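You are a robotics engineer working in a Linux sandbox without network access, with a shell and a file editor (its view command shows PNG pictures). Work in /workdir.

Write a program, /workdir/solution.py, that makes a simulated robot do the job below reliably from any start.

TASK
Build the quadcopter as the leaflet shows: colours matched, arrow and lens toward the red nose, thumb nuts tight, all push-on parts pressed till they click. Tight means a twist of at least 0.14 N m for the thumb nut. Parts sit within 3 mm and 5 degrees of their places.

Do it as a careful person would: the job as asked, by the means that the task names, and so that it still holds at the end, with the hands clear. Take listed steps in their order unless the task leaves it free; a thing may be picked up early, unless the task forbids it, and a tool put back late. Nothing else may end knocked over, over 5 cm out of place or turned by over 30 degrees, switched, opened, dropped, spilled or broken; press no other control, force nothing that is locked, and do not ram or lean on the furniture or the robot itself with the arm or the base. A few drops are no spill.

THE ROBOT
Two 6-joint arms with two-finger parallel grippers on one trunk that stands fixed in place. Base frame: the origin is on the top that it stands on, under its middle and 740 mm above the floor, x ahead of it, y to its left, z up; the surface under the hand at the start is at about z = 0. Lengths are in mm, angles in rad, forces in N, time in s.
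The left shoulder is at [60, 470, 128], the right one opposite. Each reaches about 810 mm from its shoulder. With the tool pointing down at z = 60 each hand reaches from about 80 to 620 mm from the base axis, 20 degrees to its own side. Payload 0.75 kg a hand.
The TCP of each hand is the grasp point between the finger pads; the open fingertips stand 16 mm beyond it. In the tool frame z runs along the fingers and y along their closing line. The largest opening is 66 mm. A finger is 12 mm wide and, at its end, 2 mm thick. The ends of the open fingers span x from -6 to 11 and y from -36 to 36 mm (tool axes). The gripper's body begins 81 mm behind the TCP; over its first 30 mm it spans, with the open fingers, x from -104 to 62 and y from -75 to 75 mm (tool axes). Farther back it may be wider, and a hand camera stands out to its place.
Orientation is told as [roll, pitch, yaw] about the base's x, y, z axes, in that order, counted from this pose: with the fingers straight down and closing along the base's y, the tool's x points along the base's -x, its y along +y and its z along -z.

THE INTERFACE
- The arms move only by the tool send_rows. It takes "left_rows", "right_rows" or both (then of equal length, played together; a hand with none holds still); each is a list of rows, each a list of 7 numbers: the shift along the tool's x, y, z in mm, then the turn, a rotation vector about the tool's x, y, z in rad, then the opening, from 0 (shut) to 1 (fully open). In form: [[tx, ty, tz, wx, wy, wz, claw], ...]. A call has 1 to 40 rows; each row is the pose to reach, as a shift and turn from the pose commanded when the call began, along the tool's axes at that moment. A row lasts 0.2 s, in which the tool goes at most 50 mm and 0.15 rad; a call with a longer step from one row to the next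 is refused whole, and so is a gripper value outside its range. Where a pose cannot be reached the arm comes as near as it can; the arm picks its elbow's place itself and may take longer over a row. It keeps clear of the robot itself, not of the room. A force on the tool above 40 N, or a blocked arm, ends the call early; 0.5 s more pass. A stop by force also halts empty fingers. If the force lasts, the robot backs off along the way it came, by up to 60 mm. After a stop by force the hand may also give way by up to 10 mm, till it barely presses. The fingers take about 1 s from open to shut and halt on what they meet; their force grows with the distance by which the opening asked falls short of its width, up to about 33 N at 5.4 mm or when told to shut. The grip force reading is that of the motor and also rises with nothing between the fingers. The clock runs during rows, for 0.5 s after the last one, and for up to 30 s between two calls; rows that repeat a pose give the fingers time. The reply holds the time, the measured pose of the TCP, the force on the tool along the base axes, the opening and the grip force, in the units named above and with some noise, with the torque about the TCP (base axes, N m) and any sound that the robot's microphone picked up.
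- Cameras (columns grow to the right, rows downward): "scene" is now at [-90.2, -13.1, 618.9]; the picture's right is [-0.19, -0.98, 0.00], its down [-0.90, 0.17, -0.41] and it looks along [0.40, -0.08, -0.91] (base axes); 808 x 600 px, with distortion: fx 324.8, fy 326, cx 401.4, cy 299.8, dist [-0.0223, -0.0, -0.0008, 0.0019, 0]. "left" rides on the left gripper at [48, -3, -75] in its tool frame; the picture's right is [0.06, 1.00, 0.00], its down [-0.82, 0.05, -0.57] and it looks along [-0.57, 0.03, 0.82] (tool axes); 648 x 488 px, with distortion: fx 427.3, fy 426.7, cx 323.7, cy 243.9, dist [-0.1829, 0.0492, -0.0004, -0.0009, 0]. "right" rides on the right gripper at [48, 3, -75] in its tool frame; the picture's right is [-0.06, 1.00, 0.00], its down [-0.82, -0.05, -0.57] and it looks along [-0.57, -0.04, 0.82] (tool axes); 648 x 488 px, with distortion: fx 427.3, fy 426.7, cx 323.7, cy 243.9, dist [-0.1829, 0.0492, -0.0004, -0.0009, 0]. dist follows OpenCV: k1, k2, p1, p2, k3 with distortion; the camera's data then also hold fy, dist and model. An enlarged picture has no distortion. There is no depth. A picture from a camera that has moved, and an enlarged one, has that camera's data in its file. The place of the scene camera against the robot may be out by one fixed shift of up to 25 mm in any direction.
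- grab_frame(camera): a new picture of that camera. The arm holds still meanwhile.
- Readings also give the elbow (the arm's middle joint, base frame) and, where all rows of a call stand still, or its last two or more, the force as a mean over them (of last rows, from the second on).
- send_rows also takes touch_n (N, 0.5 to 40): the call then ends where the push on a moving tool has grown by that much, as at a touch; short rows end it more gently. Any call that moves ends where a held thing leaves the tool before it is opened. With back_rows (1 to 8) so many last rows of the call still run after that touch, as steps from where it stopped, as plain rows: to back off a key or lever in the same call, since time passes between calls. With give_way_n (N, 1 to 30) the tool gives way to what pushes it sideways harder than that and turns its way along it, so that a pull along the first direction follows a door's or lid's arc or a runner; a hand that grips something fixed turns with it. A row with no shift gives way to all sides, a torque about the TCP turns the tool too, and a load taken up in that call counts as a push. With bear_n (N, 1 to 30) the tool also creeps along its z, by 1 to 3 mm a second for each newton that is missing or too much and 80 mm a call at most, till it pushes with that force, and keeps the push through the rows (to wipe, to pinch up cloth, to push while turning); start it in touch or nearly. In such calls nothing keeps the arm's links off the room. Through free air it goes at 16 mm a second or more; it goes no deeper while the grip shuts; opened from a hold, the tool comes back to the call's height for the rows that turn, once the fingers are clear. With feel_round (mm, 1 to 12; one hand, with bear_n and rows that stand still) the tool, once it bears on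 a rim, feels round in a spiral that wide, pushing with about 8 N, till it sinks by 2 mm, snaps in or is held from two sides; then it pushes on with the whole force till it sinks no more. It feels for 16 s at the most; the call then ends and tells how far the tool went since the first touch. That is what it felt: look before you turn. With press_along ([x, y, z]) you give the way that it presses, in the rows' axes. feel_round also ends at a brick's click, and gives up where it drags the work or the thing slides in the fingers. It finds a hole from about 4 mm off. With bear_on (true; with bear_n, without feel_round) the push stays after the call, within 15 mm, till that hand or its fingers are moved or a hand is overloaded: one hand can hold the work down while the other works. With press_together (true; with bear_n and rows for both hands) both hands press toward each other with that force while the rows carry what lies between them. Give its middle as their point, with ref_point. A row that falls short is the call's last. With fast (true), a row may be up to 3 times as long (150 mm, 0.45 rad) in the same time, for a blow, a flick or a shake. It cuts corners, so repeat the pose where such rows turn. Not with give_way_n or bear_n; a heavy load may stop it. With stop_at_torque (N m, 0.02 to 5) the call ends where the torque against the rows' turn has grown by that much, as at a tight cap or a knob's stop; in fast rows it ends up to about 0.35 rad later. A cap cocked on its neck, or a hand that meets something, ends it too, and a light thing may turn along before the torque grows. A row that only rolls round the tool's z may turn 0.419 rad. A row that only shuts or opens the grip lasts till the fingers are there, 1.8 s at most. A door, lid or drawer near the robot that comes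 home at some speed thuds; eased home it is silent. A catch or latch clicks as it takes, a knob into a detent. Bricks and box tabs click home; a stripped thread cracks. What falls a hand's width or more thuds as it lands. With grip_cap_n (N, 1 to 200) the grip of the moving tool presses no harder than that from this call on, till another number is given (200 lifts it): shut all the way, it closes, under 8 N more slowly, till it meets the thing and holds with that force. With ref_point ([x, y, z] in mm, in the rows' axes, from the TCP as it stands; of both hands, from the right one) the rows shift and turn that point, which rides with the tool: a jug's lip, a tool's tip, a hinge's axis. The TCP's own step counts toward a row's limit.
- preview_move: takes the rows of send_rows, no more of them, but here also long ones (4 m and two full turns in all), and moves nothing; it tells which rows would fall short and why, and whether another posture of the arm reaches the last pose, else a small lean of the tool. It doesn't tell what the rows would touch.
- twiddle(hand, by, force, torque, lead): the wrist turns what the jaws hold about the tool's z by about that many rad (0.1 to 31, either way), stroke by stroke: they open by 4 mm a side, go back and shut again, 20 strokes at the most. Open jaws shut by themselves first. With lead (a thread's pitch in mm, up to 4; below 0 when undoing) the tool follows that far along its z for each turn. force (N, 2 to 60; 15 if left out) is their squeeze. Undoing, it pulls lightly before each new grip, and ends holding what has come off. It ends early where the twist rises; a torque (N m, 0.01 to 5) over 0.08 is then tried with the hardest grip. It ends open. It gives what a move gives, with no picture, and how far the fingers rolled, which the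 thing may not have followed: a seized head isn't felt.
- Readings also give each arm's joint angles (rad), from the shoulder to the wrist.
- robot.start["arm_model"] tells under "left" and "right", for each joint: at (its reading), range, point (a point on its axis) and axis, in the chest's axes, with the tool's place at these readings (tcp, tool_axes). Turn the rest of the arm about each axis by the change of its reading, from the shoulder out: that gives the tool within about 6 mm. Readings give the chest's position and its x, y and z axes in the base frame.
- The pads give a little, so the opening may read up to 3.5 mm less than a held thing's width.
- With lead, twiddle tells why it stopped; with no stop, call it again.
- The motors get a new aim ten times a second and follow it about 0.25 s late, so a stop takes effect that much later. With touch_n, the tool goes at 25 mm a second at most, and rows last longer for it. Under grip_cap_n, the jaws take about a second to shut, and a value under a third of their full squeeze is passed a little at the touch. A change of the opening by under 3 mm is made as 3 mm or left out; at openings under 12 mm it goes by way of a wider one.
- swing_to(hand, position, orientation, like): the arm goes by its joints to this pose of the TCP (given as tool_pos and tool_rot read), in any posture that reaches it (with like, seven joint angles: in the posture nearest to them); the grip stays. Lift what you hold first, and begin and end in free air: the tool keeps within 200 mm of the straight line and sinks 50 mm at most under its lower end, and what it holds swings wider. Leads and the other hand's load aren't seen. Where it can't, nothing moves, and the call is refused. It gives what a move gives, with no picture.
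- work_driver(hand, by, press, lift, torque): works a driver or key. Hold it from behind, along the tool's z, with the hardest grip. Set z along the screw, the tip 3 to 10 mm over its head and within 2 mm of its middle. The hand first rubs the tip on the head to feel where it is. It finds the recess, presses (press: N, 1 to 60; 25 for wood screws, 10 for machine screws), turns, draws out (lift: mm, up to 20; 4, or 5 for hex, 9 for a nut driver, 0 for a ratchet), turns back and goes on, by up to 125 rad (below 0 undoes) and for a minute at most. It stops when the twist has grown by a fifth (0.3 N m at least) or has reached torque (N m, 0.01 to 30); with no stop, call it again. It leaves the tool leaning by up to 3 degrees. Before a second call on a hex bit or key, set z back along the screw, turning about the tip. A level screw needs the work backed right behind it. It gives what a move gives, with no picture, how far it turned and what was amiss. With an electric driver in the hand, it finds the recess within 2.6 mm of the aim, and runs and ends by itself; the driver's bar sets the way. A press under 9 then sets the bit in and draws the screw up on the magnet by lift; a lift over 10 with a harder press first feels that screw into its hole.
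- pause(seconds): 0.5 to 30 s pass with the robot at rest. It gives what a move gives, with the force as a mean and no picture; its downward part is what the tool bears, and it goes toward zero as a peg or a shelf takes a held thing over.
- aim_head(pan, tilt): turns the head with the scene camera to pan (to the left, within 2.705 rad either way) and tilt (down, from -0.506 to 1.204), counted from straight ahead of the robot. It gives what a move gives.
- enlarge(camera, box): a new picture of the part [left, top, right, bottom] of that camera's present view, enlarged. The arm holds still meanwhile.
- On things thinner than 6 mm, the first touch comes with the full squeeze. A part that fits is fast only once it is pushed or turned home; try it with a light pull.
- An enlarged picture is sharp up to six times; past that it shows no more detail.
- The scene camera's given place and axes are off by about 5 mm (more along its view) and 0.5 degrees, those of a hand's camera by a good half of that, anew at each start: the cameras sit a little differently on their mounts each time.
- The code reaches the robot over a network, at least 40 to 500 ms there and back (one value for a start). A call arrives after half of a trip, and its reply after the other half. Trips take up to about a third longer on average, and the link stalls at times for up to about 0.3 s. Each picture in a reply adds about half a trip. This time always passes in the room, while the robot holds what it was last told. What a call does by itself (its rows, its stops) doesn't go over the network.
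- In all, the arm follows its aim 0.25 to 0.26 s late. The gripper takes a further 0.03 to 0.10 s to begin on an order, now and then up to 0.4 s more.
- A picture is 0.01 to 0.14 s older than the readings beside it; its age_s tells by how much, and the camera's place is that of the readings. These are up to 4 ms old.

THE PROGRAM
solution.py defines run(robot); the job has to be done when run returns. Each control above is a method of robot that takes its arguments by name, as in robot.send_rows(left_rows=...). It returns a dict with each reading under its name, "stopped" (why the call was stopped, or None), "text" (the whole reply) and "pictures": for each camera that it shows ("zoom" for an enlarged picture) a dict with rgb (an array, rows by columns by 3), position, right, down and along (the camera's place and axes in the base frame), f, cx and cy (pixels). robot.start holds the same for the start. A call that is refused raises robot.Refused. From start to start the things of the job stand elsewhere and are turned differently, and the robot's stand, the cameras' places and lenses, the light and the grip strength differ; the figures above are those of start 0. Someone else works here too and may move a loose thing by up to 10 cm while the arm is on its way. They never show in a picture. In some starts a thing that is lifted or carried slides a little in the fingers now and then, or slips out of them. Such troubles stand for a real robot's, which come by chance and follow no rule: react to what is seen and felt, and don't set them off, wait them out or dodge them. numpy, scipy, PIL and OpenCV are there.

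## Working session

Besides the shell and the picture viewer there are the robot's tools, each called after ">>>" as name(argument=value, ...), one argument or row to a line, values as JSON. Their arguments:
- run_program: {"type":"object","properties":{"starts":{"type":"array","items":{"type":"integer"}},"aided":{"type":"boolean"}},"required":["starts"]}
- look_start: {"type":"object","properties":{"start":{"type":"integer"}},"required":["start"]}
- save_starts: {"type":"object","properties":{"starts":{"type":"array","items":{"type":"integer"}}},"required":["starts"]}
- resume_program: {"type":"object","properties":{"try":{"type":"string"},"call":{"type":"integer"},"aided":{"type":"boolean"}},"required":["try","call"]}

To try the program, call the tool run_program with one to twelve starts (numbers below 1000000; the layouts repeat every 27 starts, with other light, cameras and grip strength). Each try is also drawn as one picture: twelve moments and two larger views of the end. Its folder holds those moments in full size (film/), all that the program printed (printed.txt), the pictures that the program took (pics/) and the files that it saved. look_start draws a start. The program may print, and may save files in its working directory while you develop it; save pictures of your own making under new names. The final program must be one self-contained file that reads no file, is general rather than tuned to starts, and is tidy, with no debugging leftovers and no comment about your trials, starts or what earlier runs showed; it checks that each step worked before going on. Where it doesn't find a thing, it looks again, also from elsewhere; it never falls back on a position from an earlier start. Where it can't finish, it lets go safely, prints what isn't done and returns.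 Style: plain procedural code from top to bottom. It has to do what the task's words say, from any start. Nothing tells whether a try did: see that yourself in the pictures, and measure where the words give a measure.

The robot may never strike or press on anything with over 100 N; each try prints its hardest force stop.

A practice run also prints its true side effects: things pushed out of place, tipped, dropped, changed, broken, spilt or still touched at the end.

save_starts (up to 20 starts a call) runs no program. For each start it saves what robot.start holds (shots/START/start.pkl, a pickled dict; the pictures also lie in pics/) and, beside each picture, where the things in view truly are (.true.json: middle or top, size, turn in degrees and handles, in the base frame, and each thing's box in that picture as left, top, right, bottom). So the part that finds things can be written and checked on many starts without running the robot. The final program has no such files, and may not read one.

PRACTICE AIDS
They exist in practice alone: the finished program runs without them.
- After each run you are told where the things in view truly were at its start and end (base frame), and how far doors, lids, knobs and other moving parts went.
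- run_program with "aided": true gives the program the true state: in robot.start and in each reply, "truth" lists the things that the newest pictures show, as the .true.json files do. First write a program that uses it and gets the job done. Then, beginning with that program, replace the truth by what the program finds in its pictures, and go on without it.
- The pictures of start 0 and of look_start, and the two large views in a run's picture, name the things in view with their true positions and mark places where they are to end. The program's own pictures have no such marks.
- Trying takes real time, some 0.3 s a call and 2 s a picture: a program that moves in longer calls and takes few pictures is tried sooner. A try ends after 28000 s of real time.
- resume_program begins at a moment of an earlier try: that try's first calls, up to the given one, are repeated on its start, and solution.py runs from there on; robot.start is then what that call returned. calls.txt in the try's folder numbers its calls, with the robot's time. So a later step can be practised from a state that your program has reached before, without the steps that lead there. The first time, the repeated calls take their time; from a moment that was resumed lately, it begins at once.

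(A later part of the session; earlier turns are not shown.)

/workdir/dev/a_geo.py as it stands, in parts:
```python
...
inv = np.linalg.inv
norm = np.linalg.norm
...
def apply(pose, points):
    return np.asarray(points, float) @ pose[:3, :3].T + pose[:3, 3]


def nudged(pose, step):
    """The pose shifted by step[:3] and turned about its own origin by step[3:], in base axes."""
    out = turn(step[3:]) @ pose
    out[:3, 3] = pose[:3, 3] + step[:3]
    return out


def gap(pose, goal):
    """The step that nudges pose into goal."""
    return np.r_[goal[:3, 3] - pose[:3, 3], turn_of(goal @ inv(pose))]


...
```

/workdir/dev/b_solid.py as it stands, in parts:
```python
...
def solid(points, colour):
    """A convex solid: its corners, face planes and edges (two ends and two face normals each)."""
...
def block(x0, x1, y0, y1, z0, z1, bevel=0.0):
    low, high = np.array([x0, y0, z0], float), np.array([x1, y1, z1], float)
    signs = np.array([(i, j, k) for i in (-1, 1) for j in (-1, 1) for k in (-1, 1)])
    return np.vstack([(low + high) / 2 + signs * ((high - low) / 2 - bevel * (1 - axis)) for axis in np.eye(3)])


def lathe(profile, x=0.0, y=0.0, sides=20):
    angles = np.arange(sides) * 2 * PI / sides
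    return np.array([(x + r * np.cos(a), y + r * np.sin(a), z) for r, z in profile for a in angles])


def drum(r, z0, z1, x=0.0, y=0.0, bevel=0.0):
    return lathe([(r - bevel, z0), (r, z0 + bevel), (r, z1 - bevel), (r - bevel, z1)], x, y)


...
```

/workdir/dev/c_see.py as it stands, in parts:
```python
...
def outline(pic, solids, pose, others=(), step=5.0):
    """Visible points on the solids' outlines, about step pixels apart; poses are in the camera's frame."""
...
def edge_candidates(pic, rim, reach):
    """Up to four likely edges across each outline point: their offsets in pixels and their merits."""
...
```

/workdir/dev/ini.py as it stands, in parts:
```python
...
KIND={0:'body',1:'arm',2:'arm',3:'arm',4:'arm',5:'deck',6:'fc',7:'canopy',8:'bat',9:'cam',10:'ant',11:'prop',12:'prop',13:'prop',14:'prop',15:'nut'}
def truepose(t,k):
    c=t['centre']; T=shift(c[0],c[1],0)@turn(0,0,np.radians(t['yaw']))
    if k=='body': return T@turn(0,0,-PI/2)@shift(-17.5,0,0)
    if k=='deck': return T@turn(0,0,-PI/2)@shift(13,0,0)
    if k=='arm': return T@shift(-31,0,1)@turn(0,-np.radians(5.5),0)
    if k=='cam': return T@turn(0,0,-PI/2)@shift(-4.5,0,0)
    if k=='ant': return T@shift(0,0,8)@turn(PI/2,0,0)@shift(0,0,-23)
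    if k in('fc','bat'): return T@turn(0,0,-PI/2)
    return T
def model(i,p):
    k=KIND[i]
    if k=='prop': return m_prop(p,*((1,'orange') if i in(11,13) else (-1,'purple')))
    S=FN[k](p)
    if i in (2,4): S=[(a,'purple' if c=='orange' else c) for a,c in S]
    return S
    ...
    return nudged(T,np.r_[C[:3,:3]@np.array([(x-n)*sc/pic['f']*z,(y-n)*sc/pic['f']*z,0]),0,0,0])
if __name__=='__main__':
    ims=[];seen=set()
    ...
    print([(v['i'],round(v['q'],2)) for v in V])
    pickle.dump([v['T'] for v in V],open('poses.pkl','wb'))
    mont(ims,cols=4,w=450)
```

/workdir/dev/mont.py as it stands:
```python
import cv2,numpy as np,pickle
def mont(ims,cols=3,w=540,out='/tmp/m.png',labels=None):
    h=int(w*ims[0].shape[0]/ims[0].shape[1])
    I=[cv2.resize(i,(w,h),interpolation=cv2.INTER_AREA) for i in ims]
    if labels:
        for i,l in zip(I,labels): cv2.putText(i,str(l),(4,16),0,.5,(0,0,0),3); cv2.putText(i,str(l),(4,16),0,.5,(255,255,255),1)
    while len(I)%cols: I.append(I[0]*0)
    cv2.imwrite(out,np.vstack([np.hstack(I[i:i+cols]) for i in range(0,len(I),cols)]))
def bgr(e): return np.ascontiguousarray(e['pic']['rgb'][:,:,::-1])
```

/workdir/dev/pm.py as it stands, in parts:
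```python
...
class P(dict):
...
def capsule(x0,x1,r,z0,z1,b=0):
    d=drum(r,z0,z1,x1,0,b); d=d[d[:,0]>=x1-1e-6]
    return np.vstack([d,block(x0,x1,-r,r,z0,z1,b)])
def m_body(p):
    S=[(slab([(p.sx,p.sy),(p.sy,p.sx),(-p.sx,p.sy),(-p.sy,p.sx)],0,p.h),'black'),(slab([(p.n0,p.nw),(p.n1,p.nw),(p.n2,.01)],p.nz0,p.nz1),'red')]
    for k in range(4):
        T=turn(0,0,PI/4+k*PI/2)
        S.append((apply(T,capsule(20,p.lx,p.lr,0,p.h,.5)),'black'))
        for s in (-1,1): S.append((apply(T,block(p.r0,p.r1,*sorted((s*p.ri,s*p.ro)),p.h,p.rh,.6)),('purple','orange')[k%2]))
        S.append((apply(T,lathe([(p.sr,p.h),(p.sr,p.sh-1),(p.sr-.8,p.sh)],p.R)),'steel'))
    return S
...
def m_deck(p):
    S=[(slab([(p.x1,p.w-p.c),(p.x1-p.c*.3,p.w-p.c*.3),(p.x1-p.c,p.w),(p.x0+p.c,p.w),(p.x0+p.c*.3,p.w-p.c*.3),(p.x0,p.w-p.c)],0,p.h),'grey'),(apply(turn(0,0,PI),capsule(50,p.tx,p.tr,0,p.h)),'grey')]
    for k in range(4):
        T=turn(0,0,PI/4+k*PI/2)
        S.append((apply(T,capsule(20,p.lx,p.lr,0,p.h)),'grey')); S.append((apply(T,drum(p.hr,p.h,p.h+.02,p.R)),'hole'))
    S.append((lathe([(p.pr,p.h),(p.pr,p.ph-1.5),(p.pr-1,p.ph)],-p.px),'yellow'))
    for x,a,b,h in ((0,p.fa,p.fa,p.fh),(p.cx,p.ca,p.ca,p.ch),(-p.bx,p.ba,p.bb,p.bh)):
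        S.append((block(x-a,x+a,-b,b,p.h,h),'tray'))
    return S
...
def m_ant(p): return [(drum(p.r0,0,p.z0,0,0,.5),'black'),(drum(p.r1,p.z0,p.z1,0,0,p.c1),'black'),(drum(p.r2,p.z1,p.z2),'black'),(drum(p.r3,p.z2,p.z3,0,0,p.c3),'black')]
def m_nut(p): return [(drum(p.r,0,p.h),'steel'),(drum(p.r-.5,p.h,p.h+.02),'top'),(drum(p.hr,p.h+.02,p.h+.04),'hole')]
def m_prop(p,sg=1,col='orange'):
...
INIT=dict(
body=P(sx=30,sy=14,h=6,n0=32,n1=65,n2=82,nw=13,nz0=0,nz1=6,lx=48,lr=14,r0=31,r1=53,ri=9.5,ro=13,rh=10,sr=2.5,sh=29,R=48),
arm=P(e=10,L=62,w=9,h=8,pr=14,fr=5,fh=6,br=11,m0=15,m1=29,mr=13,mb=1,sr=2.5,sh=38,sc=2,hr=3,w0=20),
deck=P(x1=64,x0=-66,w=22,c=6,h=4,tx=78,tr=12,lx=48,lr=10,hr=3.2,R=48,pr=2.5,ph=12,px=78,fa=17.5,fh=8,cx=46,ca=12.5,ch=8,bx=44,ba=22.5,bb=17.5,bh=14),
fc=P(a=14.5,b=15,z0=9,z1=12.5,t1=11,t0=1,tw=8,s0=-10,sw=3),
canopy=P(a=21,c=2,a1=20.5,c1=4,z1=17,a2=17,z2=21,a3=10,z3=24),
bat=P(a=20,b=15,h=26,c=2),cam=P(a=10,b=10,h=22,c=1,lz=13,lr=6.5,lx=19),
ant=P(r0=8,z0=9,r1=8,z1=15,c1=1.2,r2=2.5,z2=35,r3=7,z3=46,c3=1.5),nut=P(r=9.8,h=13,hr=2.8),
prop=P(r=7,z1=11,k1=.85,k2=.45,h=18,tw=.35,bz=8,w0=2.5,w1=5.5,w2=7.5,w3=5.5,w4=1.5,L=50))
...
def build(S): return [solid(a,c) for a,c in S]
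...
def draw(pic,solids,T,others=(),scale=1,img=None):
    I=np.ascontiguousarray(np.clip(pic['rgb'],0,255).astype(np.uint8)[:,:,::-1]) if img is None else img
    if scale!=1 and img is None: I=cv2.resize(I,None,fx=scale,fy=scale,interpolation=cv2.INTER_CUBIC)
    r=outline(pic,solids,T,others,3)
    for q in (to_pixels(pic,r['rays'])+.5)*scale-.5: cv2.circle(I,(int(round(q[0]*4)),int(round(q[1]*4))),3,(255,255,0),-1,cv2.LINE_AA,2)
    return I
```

View /tmp/m.png

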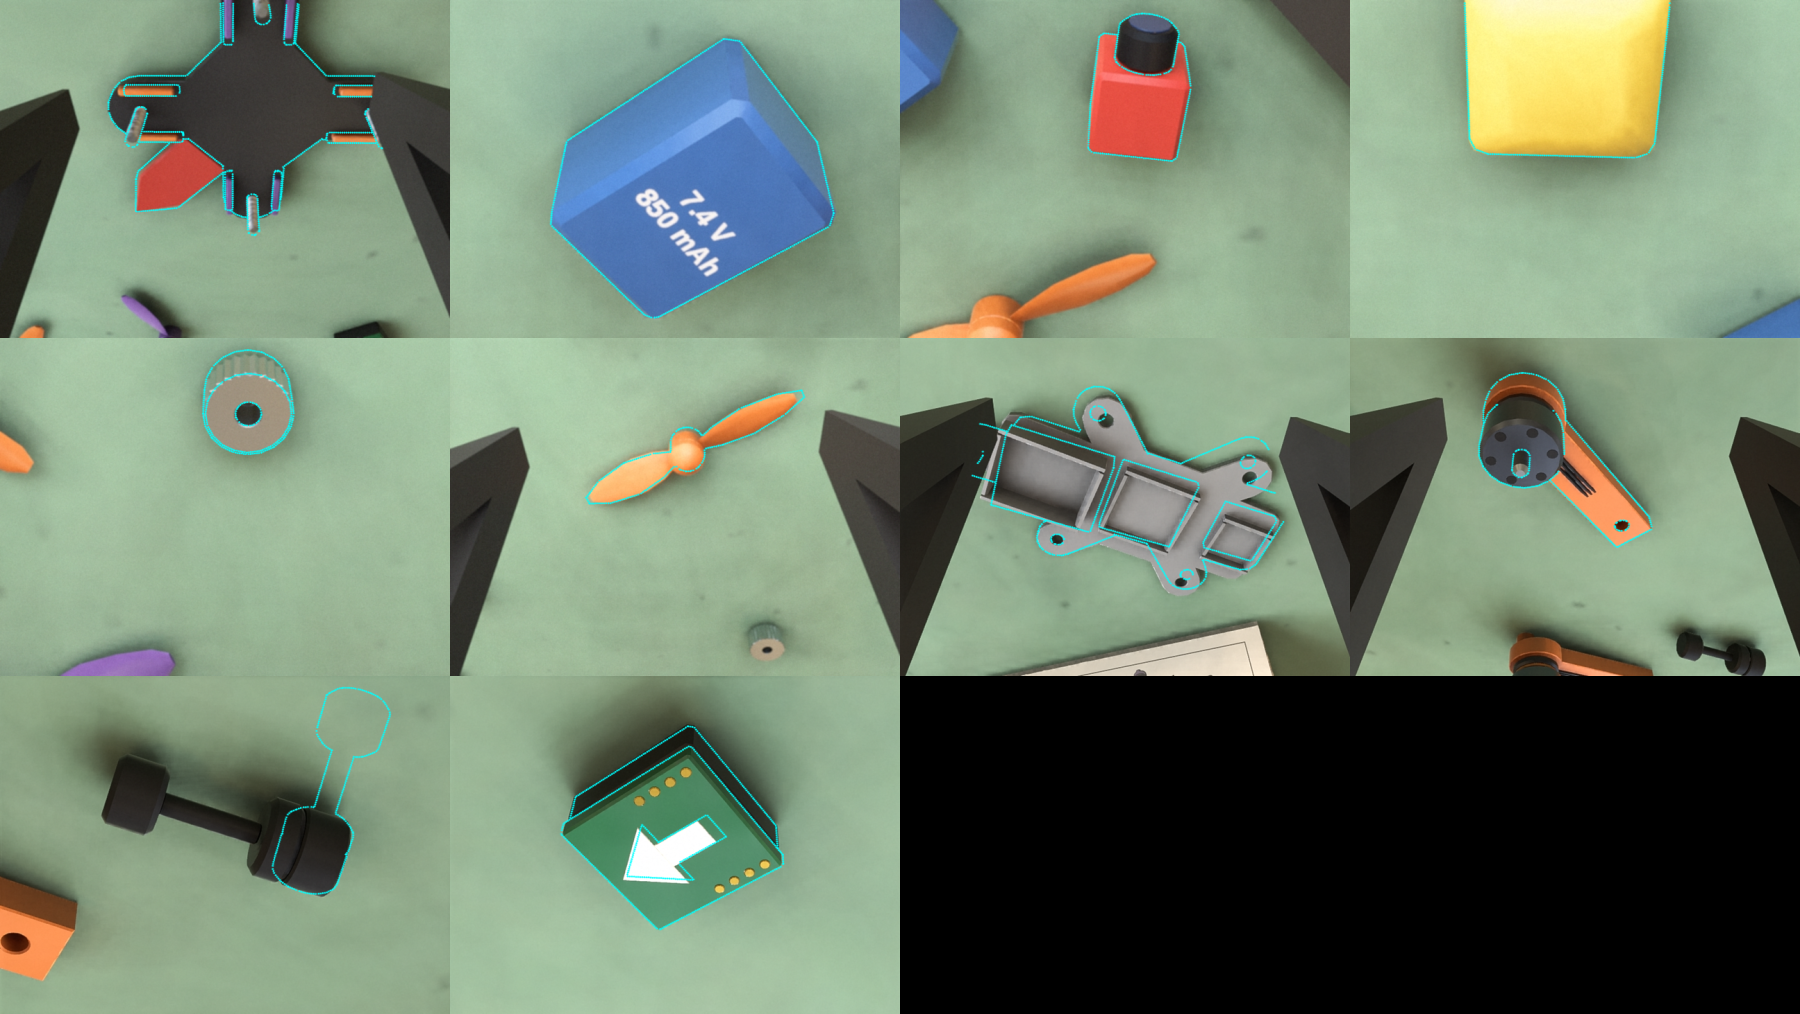

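```bash
cd /workdir/dev; sed -i 's/T@shift(0,0,8)@turn(PI\/2,0,0)@shift(0,0,-23)/T@shift(0,0,8)@turn(0,PI\/2,0)@shift(0,0,-23)/' ini.py
sed -i 's/deck=P(x1=64,x0=-66,w=22,c=6,h=4,tx=78,tr=12,lx=48,lr=10,hr=3.2,R=48/deck=P(x1=62,x0=-68,w=22,c=6,h=4,tx=80,tr=12,lx=46,lr=11,hr=3.2,R=46/; s/lx=48,lr=14,r0=31,r1=53,ri=9.5,ro=13,rh=10,sr=2.5,sh=29,R=48/lx=46,lr=15,r0=31,r1=53,ri=9.5,ro=13,rh=10,sr=2.5,sh=29,R=46/; s/t1=11,t0=1,tw=8,s0=-10/t1=11,t0=1.5,tw=8,s0=-8/' pm.py
cat > ba.py <<'E'
from ini import *
import sys
def bundle(k,p,views,fixed,model_fn,rounds=(12,8,6,4,4,3,3),psd=1.5,verbose=True):
    p=P(p); p0=dict(p); names=[n for n in p if n not in fixed]
    for reach in rounds:
        obs=[]
        for v in views:
            raw=model_fn(v,p); S=build(raw); view=inv(v['C']); pic=v['pics'][1]
            oth=[(a,view@b) for a,b in v['F']]
            r=outline(pic,S,view@v['T'],oth,3); pl,me=edge_candidates(pic,r,reach)
            w=me/(1+pl**2/(reach*.5)**2)**2; b=w.argmax(1); ar=np.arange(len(b))
            obs.append((r,pl[ar,b],w[ar,b]))
        def sup(v,r,p,T):
            raw=model_fn(v,p); out=np.zeros(len(r['owner'])); M=inv(v['C'])@T
            for s in set(r['owner']):
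                m=r['owner']==s; X=apply(M,raw[s][0]); x=X[:,:2]/X[:,2:]
                out[m]=(r['normals'][m]@x.T).max(1)
            return out
        def lin(v,r,T):
            X=apply(inv(v['C'])@T,r['points']); return (X[:,:2]/X[:,2:]*r['normals']).sum(1)
        def psup(v,r,p):
            # displacement of each sample from the change of the shape: move with nearest support vertices
            raw=model_fn(v,p); return raw
        n=len(names); H=np.zeros((n+6*len(views),)*2); g=np.zeros(len(H)); rms=[]
        for j,(v,(r,d,w)) in enumerate(zip(views,obs)):
            f=v['pics'][1]['f']; J=np.zeros((len(d),len(H))); M=inv(v['C'])@v['T']
            base=model_fn(v,p)
            # each sample lies between two vertices of its solid
            idx=np.zeros((len(d),2),int); fr=np.zeros(len(d))
            for s in set(r['owner']):
                m=np.flatnonzero(r['owner']==s); Vx=np.array(base[s][0],float); E=solid(Vx,'')['edges']
                a,b=E[:,:3],E[:,3:6]; t=np.clip(((r['points'][m][:,None]-a)*(b-a)).sum(2)/((b-a)**2).sum(1),0,1)
                e=norm(a+t[...,None]*(b-a)-r['points'][m][:,None],axis=2).argmin(1)
                idx[m,0]=norm(a[e][:,None]-Vx,axis=2).argmin(1); idx[m,1]=norm(b[e][:,None]-Vx,axis=2).argmin(1); fr[m]=t[np.arange(len(m)),e]
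            l0=lin(v,r,v['T'])
            for a,nm in enumerate(names):
                q=P(p); q[nm]+=1e-3; raw=model_fn(v,q); pts=r['points'].copy()
                for s in set(r['owner']):
                    m=r['owner']==s; Vx=np.array(raw[s][0],float); pts[m]=Vx[idx[m,0]]*(1-fr[m,None])+Vx[idx[m,1]]*fr[m,None]
                J[:,a]=(lin(v,dict(r,points=pts),v['T'])-l0)*f/1e-3
            for a in range(6):
                e=np.zeros(6); e[a]=1e-4; J[:,n+6*j+a]=(lin(v,r,nudged(v['T'],e))-l0)*f/1e-4
            H+=J.T*w@J; g+=J.T*w@d; rms.append(np.sqrt((w*d*d).sum()/w.sum())); v['q']=np.minimum(2*w,1).mean()
            sl=slice(n+6*j,n+6*j+6); K=np.diag(30/np.array([30,30,30,.05,.05,.1])**2); H[sl,sl]+=K; g[sl]+=K@gap(v['T'],v['T0'])*[0,0,0,1,1,0]
        for a,nm in enumerate(names):
            s=psd if abs(p0[nm])>1.1 else psd*.2
            H[a,a]+=10/s**2; g[a]+=10/s**2*(p0[nm]-p[nm])
        x=np.linalg.solve(H,g)
        for a,nm in enumerate(names): p[nm]+=x[a]
        for j,v in enumerate(views): v['T']=nudged(v['T'],x[n+6*j:n+6*j+6])
    if verbose: print(k,'=P('+','.join(f'{a}={b:.2f}' for a,b in p.items())+')\n  rms',np.round(rms,2),'q',np.round([v['q'] for v in views],2))
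    return p
FIX=dict(body=['R'],arm=['L'],deck=['R'],fc=['b'],canopy=['a'],bat=['a'],cam=['h'],ant=['z3'],nut=['h'],prop=['L'])
if __name__=='__main__':
    Ts=pickle.load(open('poses.pkl','rb')); out={}; ims=[]
    for v,T in zip(V,Ts): v['T0']=v['T']; v['T']=T
    for k in INIT:
        views=[v for v in V if KIND[v['i']]==k]
        out[k]=bundle(k,INIT[k],views,FIX[k],lambda v,p:model(v['i'],p))
        for v in views[:1]+views[-1:]:
            ims.append(draw(v['pics'][1],build(model(v['i'],out[k])),inv(v['C'])@v['T'],[(a,inv(v['C'])@b) for a,b in v['F']]))
        print('  scene dz',[ (gap(v['T0'],v['T'])[:3]).round(1) for v in views if v['tag'][1]=='scene'])
    pickle.dump(({k:dict(p) for k,p in out.items()},[v['T'] for v in V]),open('ba.pkl','wb'))
    mont([ims[i] for i in (0,1,4,5,2,14)],cols=2,w=800)
E
python3 ini.py >/dev/null; time python3 ba.py
```

```text
body =P(sx=28.58,sy=14.00,h=4.93,n0=29.25,n1=59.45,n2=78.32,nw=12.24,nz0=0.47,nz1=4.38,lx=45.89,lr=13.26,r0=31.68,r1=52.75,ri=9.02,ro=11.93,rh=8.82,sr=2.39,sh=24.85,R=46.00)
  rms [0.43 0.37 0.33 0.39 0.43 0.38 0.35] q [0.77 0.75 0.81 0.84 0.79 0.77 0.75]
  scene dz [array([-8.5,  0.3, 41. ])]
arm =P(e=10.07,L=62.00,w=9.06,h=9.09,pr=14.25,fr=4.72,fh=5.50,br=11.00,m0=13.20,m1=28.25,mr=12.97,mb=1.07,sr=2.52,sh=36.37,sc=1.77,hr=3.07,w0=20.00)
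  rms [0.31 0.35 0.34 0.31 0.32 0.28 0.31 0.27] q [0.92 0.85 0.92 0.71 0.7  0.76 0.92 0.91]
  scene dz [array([ 2.4, -2.2, 12.1]), array([ 1. , -2.1, 13.2])]
deck =P(x1=58.00,x0=-68.64,w=21.08,c=6.75,h=3.59,tx=80.88,tr=9.60,lx=45.80,lr=9.40,hr=3.03,R=46.00,pr=2.29,ph=11.38,px=81.23,fa=17.03,fh=5.70,cx=45.16,ca=12.11,ch=6.78,bx=41.57,ba=22.29,bb=17.14,bh=13.38)
  rms [0.45 0.67 0.53 0.36 0.49] q [0.54 0.51 0.6  0.56 0.54]
  scene dz [array([-16.9,  -4.8,  41. ])]
fc =P(a=15.01,b=15.00,z0=8.73,z1=13.23,t1=12.07,t0=2.00,tw=8.19,s0=-8.07,sw=3.05)
  rms [0.29 0.21 0.28 0.45 0.3 ] q [0.79 0.85 0.87 0.38 0.8 ]
  scene dz [array([6.8, 0.1, 8.2])]
canopy =P(a=21.00,c=2.96,a1=21.11,c1=3.25,z1=15.70,a2=17.83,z2=20.96,a3=10.24,z3=24.22)
  rms [0.19 0.21 0.26 0.25 0.26 0.26 0.32 0.28] q [1.   0.75 0.7  1.   0.89 0.98 0.95 0.78]
  scene dz [array([ 7.5, -1.3, 12.2])]
bat =P(a=20.00,b=14.80,h=25.89,c=1.89)
  rms [0.27 0.27 0.43 0.36 0.28 0.22] q [0.71 0.63 0.58 0.81 0.69 0.61]
  scene dz [array([ 5.8, -1.5, 12.8])]
cam =P(a=9.98,b=9.99,h=22.00,c=1.23,lz=13.97,lr=6.39,lx=19.10)
  rms [0.3  0.26 0.34 0.29 0.31 0.4  0.39] q [0.84 0.72 0.95 0.83 0.71 0.83 0.92]
  scene dz [array([ 5.1, -1.1, 14. ])]
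ant =P(r0=8.01,z0=8.87,r1=7.93,z1=15.86,c1=1.16,r2=2.12,z2=36.28,r3=6.84,z3=46.00,c3=1.12)
  rms [0.3  0.3  0.29 0.48 0.34] q [0.71 0.69 0.75 0.48 0.67]
  scene dz [array([ 2.8, -1.2, 11.5])]
nut =P(r=10.74,h=13.00,hr=3.11)
  rms [0.72 0.75 0.82 0.7  0.92 0.75 0.68] q [0.63 0.6  0.63 0.56 0.15 0.51 0.63]
  scene dz [array([ 33.7, -16.5, -29.5])]
prop =P(r=7.42,z1=10.92,k1=0.94,k2=0.63,h=17.70,tw=0.36,bz=5.67,w0=1.87,w1=6.45,w2=7.92,w3=6.26,w4=2.55,L=50.00)
  rms [0.69 0.56 0.68 0.76 0.73 0.74 0.66 0.73 0.88 0.81 0.66 0.74] q [0.71 0.75 0.59 0.62 0.62 0.67 0.77 0.69 0.45 0.55 0.81 0.63]
  scene dz [array([ 3.8,  0. , 14.3]), array([ 2.1, -0.6, 14.3])]
real	0m14.075s
user	0m22.895s
sys	0m0.268s
```

View /tmp/m.png

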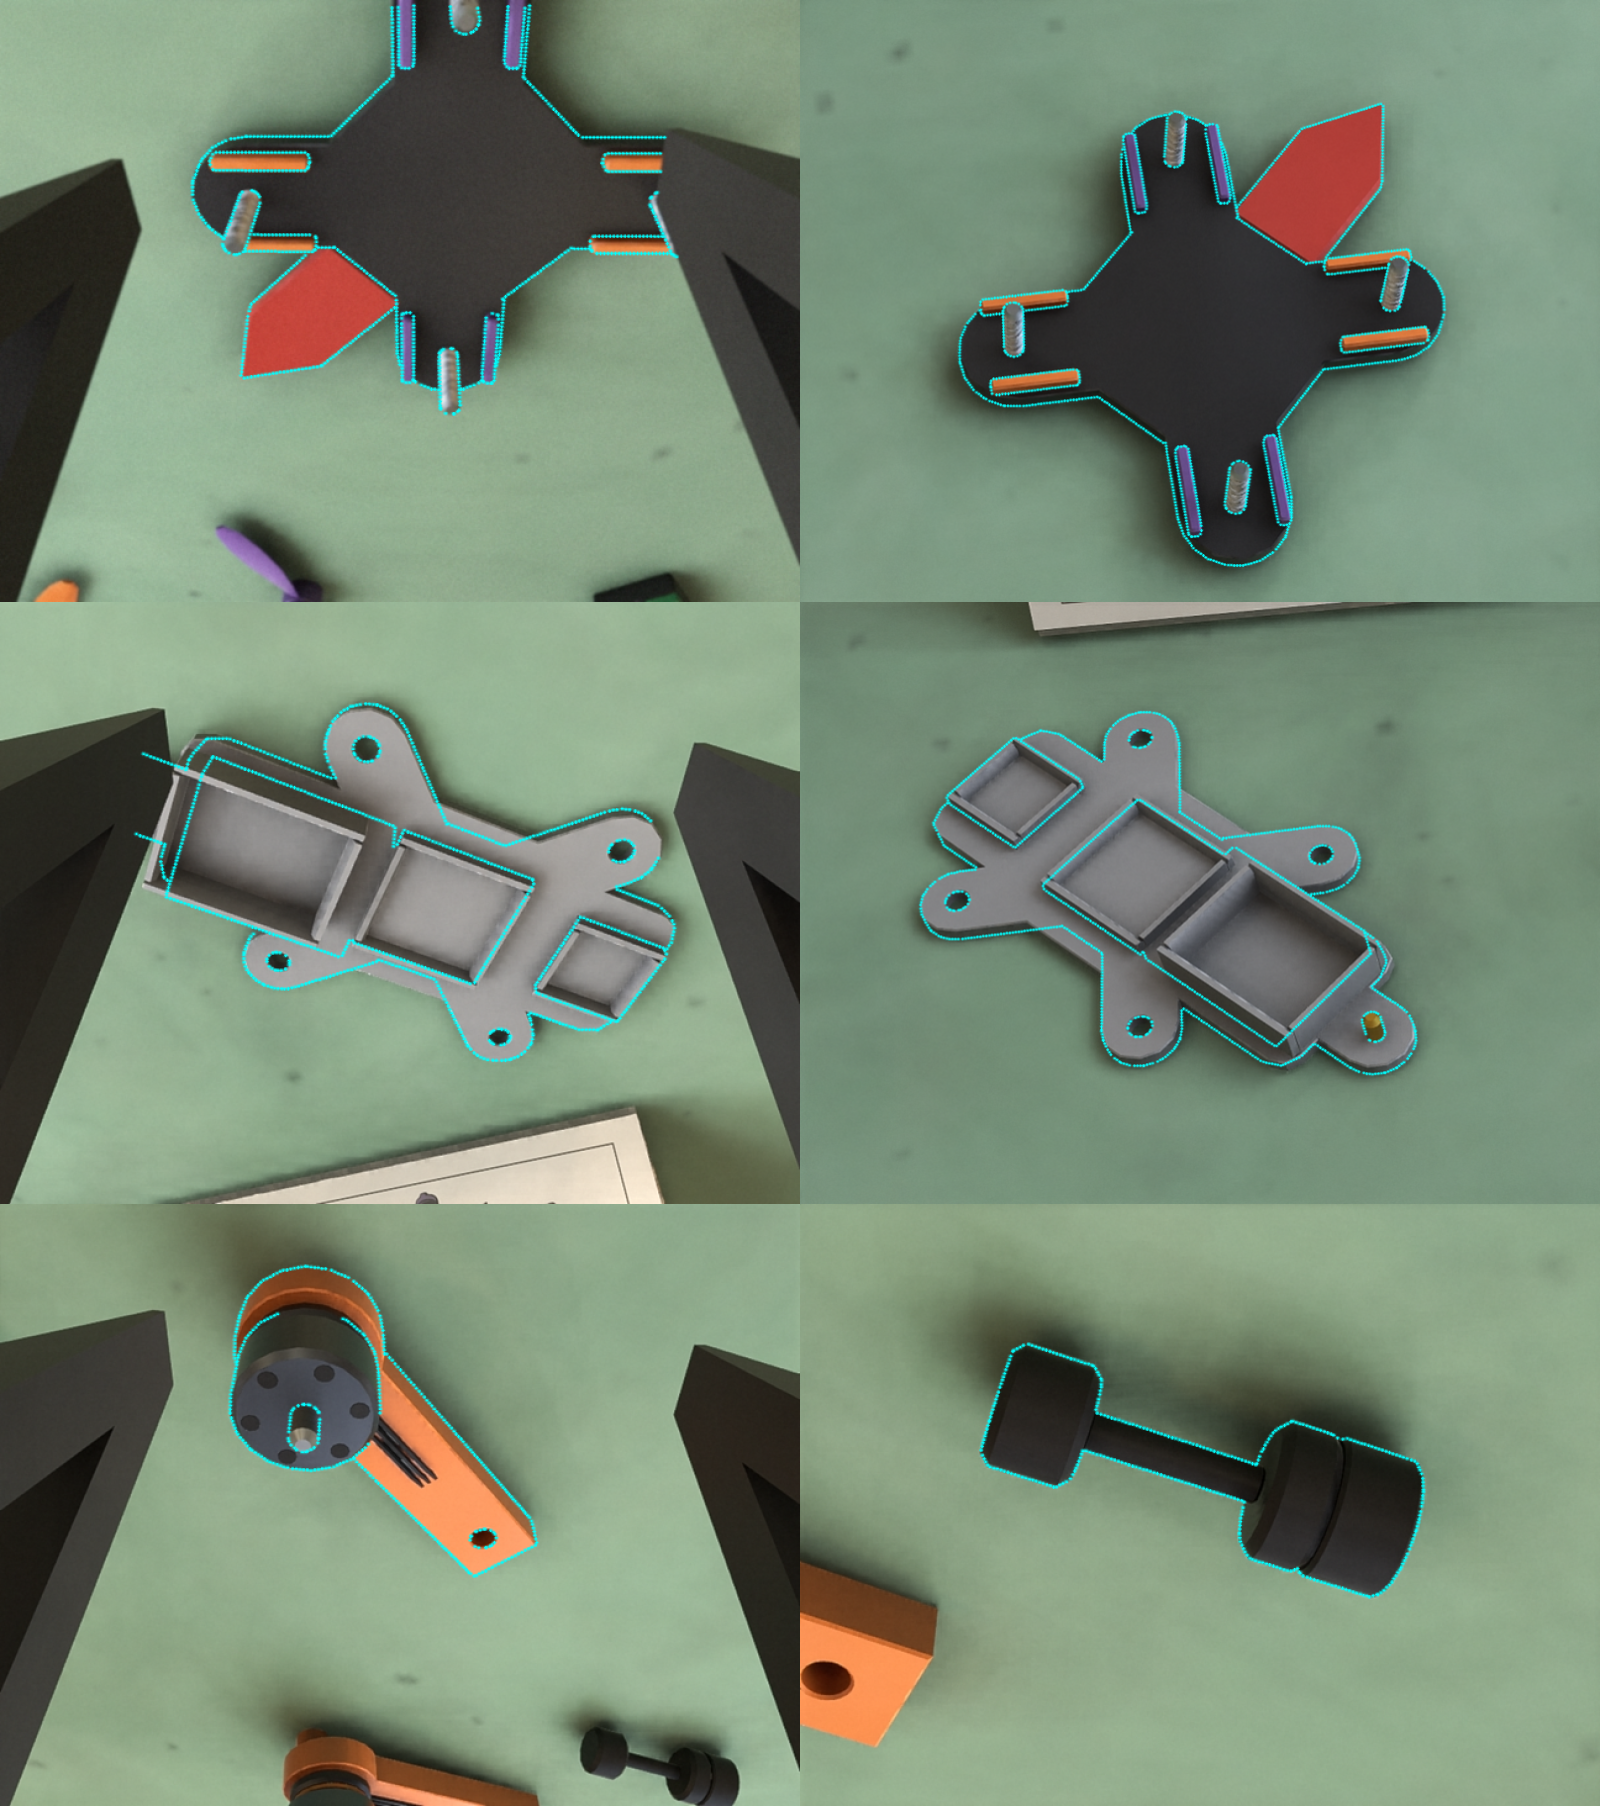

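```bash
cd /workdir/dev; python3 -c "
from mont import *
L=pickle.load(open('../runs/006_start5/log.pkl','rb'))
a=cv2.imread('../runs/004_start5/deck.png')[100:480,120:640]
b=bgr(L[49])[::-1,::-1][200:460,60:560]
c=bgr(L[65])[::-1,::-1][0:140,400:648]
d=bgr(L[9])[::-1,::-1][190:400,200:420]
f=lambda i,w:cv2.resize(i,None,fx=w/i.shape[1],fy=w/i.shape[1],interpolation=cv2.INTER_CUBIC)
cv2.imwrite('/tmp/m.png',np.vstack([f(a,1200),f(b,1200),np.hstack([f(c,700),f(d,500)[:395]])]))
"
```

```text
(no output)
```

View /tmp/m.png

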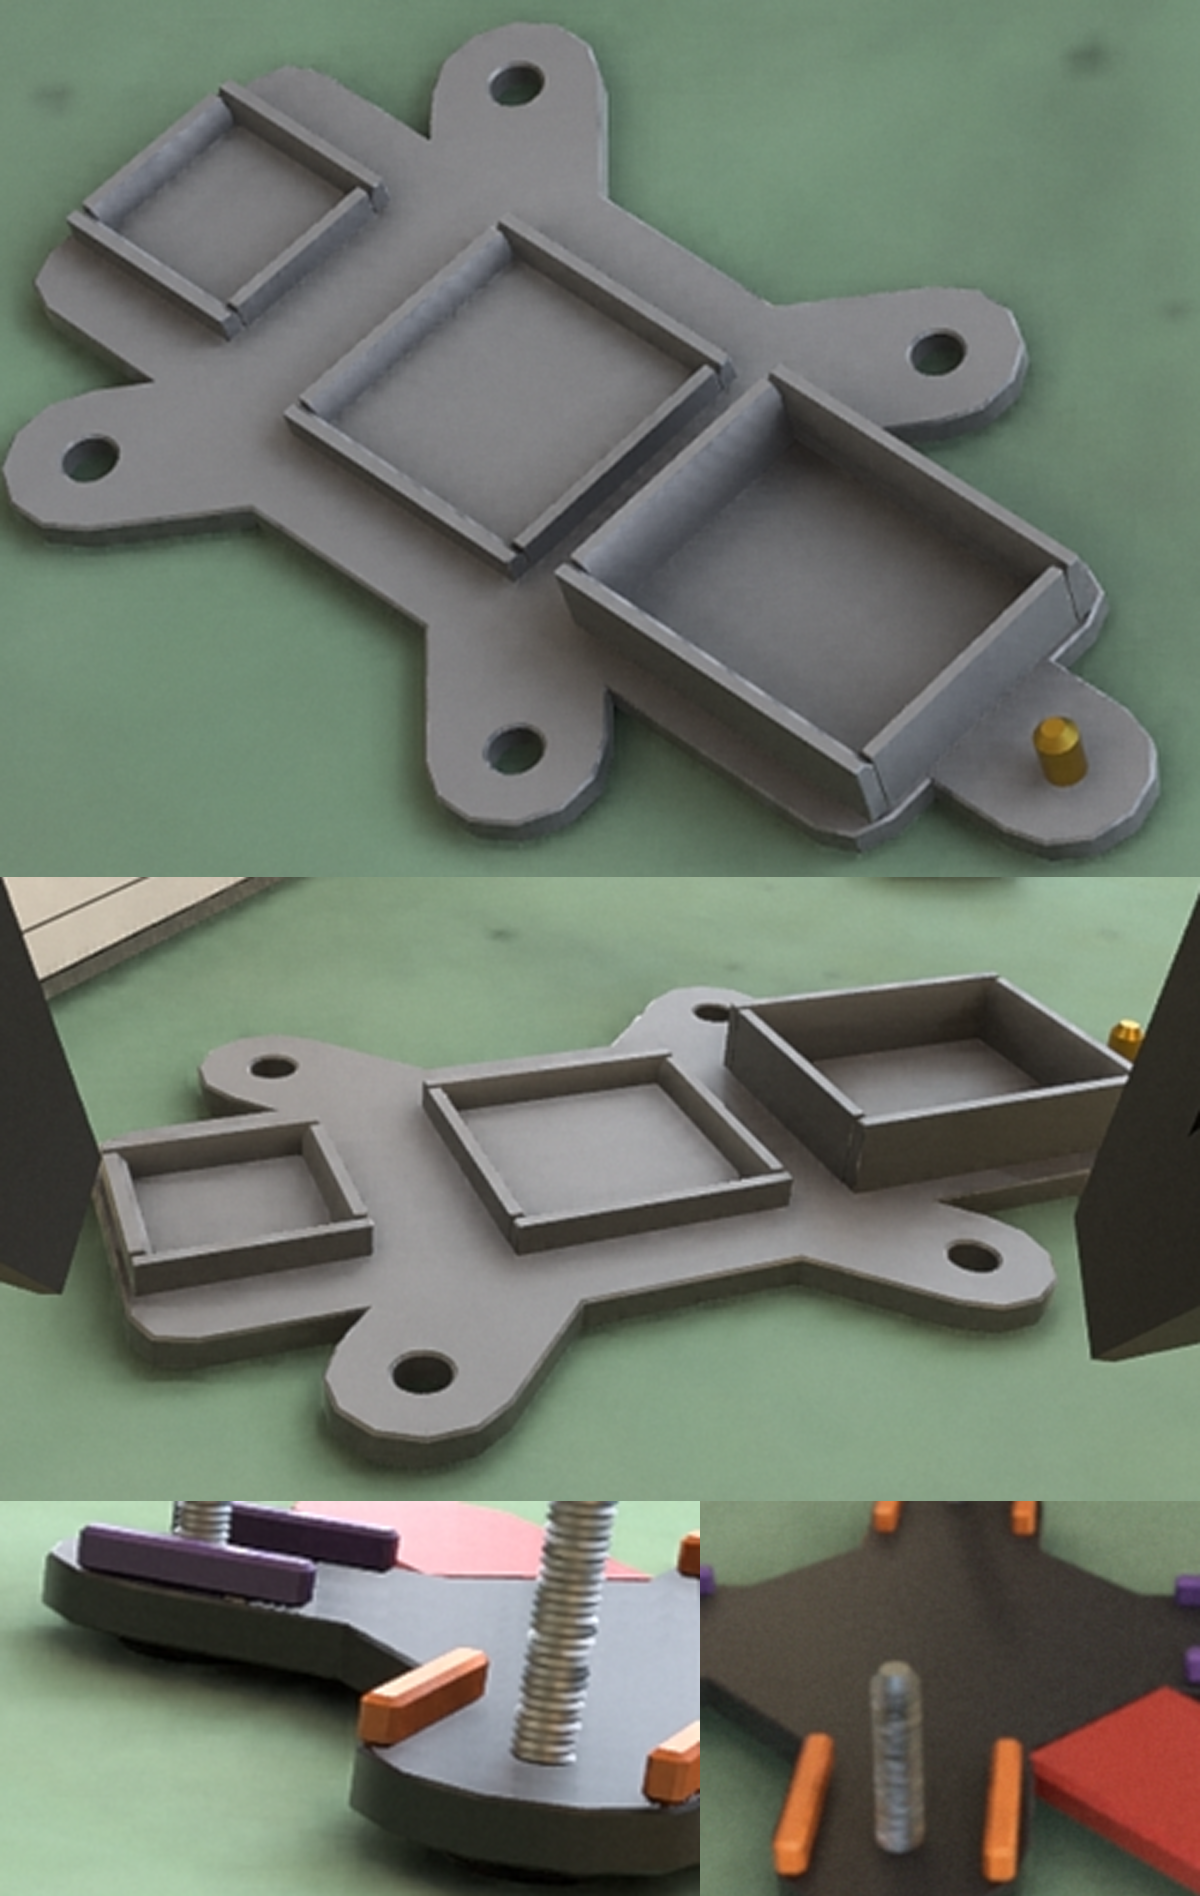

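```bash
cd /workdir/dev; python3 - <<'E'
s=open('pm.py').read()
s=s.replace("(-p.sy,p.sx)],0,p.h),'black')","(-p.sy,p.sx)],p.z0,p.h),'black')").replace("capsule(20,p.lx,p.lr,0,p.h,.5)","capsule(20,p.lx,p.lr,p.z0,p.h,.5)")
a=s.index('body=P('); b=s.index('fc=P(')
s=s[:a]+"""body=P(sx=30,sy=14,z0=3,h=8,n0=30.5,n1=62,n2=82,nw=12.8,nz0=3.5,nz1=7.5,lx=48,lr=13.9,r0=33,r1=55,ri=9.5,ro=12.5,rh=12,sr=2.5,sh=29,R=48),
arm=P(e=10,L=62,w=9,h=9,pr=14,fr=5,fh=8,br=11,m0=14,m1=28,mr=13,mb=1,sr=2.5,sh=36,sc=2,hr=3,w0=20),
deck=P(x1=60,x0=-72,w=22,w2=26,c=6,h=4,tx=84,tr=10,lx=48,lr=10,hr=3.2,R=48,pr=2.5,ph=12,px=84,fa=17.7,fh=8,cx=47,ca=12.7,ch=8,bx=45,ba=22.7,bb=17.7,bh=14),
"""+s[b:]
s=s.replace("    S.append((lathe([(p.pr,p.h)","    S.append((block(-22,22,-p.w2,p.w2,0,p.h),'grey'))\n    S.append((lathe([(p.pr,p.h)")
s=s.replace("nut=P(r=9.8,h=13,hr=2.8)","nut=P(r=9.6,rt=9.4,h=13,hr=2.8)").replace("drum(p.r-.5,p.h","drum(p.rt,p.h")
open('pm.py','w').write(s)
E
sed -i "s/body=\['R'\]/body=['R','h']/; s/nut=\['h'\]/nut=['r']/; s/for i in (0,1,4,5,2,14)/for i in (4,5,16,17,18,19)/" ba.py
python3 ini.py >/dev/null; python3 ba.py
```

```text
body =P(sx=29.79,sy=14.00,z0=2.73,h=8.00,n0=30.45,n1=61.88,n2=81.74,nw=12.83,nz0=3.48,nz1=7.37,lx=47.87,lr=13.80,r0=33.05,r1=55.01,ri=9.41,ro=12.44,rh=12.02,sr=2.50,sh=28.68,R=48.00)
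  rms [0.43 0.37 0.34 0.38 0.43 0.38 0.33] q [0.78 0.74 0.81 0.85 0.8  0.77 0.74]
  scene dz [array([ 4. , -2.6, 12.7])]
arm =P(e=10.04,L=62.00,w=9.06,h=9.09,pr=14.24,fr=4.96,fh=7.97,br=11.00,m0=13.07,m1=28.17,mr=12.95,mb=1.06,sr=2.52,sh=36.24,sc=1.73,hr=3.08,w0=20.00)
  rms [0.31 0.36 0.33 0.31 0.31 0.29 0.32 0.27] q [0.91 0.85 0.92 0.71 0.69 0.72 0.91 0.91]
  scene dz [array([ 2.3, -2.3, 12.4]), array([ 0.8, -2.3, 13.6])]
deck =P(x1=60.01,x0=-74.08,w=21.86,w2=27.81,c=6.19,h=0.38,tx=84.62,tr=9.84,lx=47.74,lr=9.80,hr=3.18,R=48.00,pr=2.34,ph=8.88,px=84.77,fa=17.84,fh=2.97,cx=47.10,ca=12.76,ch=3.61,bx=44.35,ba=22.79,bb=17.89,bh=10.54)
  rms [0.47 0.51 0.48 0.47 0.51] q [0.64 0.68 0.7  0.68 0.6 ]
  scene dz [array([ 2.6,  1.8, 19.4])]
fc =P(a=15.01,b=15.00,z0=8.73,z1=13.23,t1=12.07,t0=2.00,tw=8.19,s0=-8.07,sw=3.05)
  rms [0.29 0.21 0.28 0.45 0.3 ] q [0.79 0.85 0.87 0.38 0.8 ]
  scene dz [array([6.8, 0.1, 8.2])]
canopy =P(a=21.00,c=2.96,a1=21.11,c1=3.25,z1=15.70,a2=17.83,z2=20.96,a3=10.24,z3=24.22)
  rms [0.19 0.21 0.26 0.25 0.26 0.26 0.32 0.28] q [1.   0.75 0.7  1.   0.89 0.98 0.95 0.78]
  scene dz [array([ 7.5, -1.3, 12.2])]
bat =P(a=20.00,b=14.80,h=25.89,c=1.89)
  rms [0.27 0.27 0.43 0.36 0.28 0.22] q [0.71 0.63 0.58 0.81 0.69 0.61]
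  scene dz [array([ 5.8, -1.5, 12.8])]
cam =P(a=9.98,b=9.99,h=22.00,c=1.23,lz=13.97,lr=6.39,lx=19.10)
  rms [0.3  0.26 0.34 0.29 0.31 0.4  0.39] q [0.84 0.72 0.95 0.83 0.71 0.83 0.92]
  scene dz [array([ 5.1, -1.1, 14. ])]
ant =P(r0=8.01,z0=8.87,r1=7.93,z1=15.86,c1=1.16,r2=2.12,z2=36.28,r3=6.84,z3=46.00,c3=1.12)
  rms [0.3  0.3  0.29 0.48 0.34] q [0.71 0.69 0.75 0.48 0.67]
  scene dz [array([ 2.8, -1.2, 11.5])]
nut =P(r=9.60,rt=9.56,h=12.30,hr=2.85)
  rms [0.83 0.89 0.69 0.82 0.78 0.74 0.74] q [0.29 0.18 0.77 0.18 0.18 0.6  0.64]
  scene dz [array([-5.8,  4.9, 29.2])]
prop =P(r=7.42,z1=10.92,k1=0.94,k2=0.63,h=17.70,tw=0.36,bz=5.67,w0=1.87,w1=6.45,w2=7.92,w3=6.26,w4=2.55,L=50.00)
  rms [0.69 0.56 0.68 0.76 0.73 0.74 0.66 0.73 0.88 0.81 0.66 0.74] q [0.71 0.75 0.59 0.62 0.62 0.67 0.77 0.69 0.45 0.55 0.81 0.63]
  scene dz [array([ 3.8,  0. , 14.3]), array([ 2.1, -0.6, 14.3])]
```

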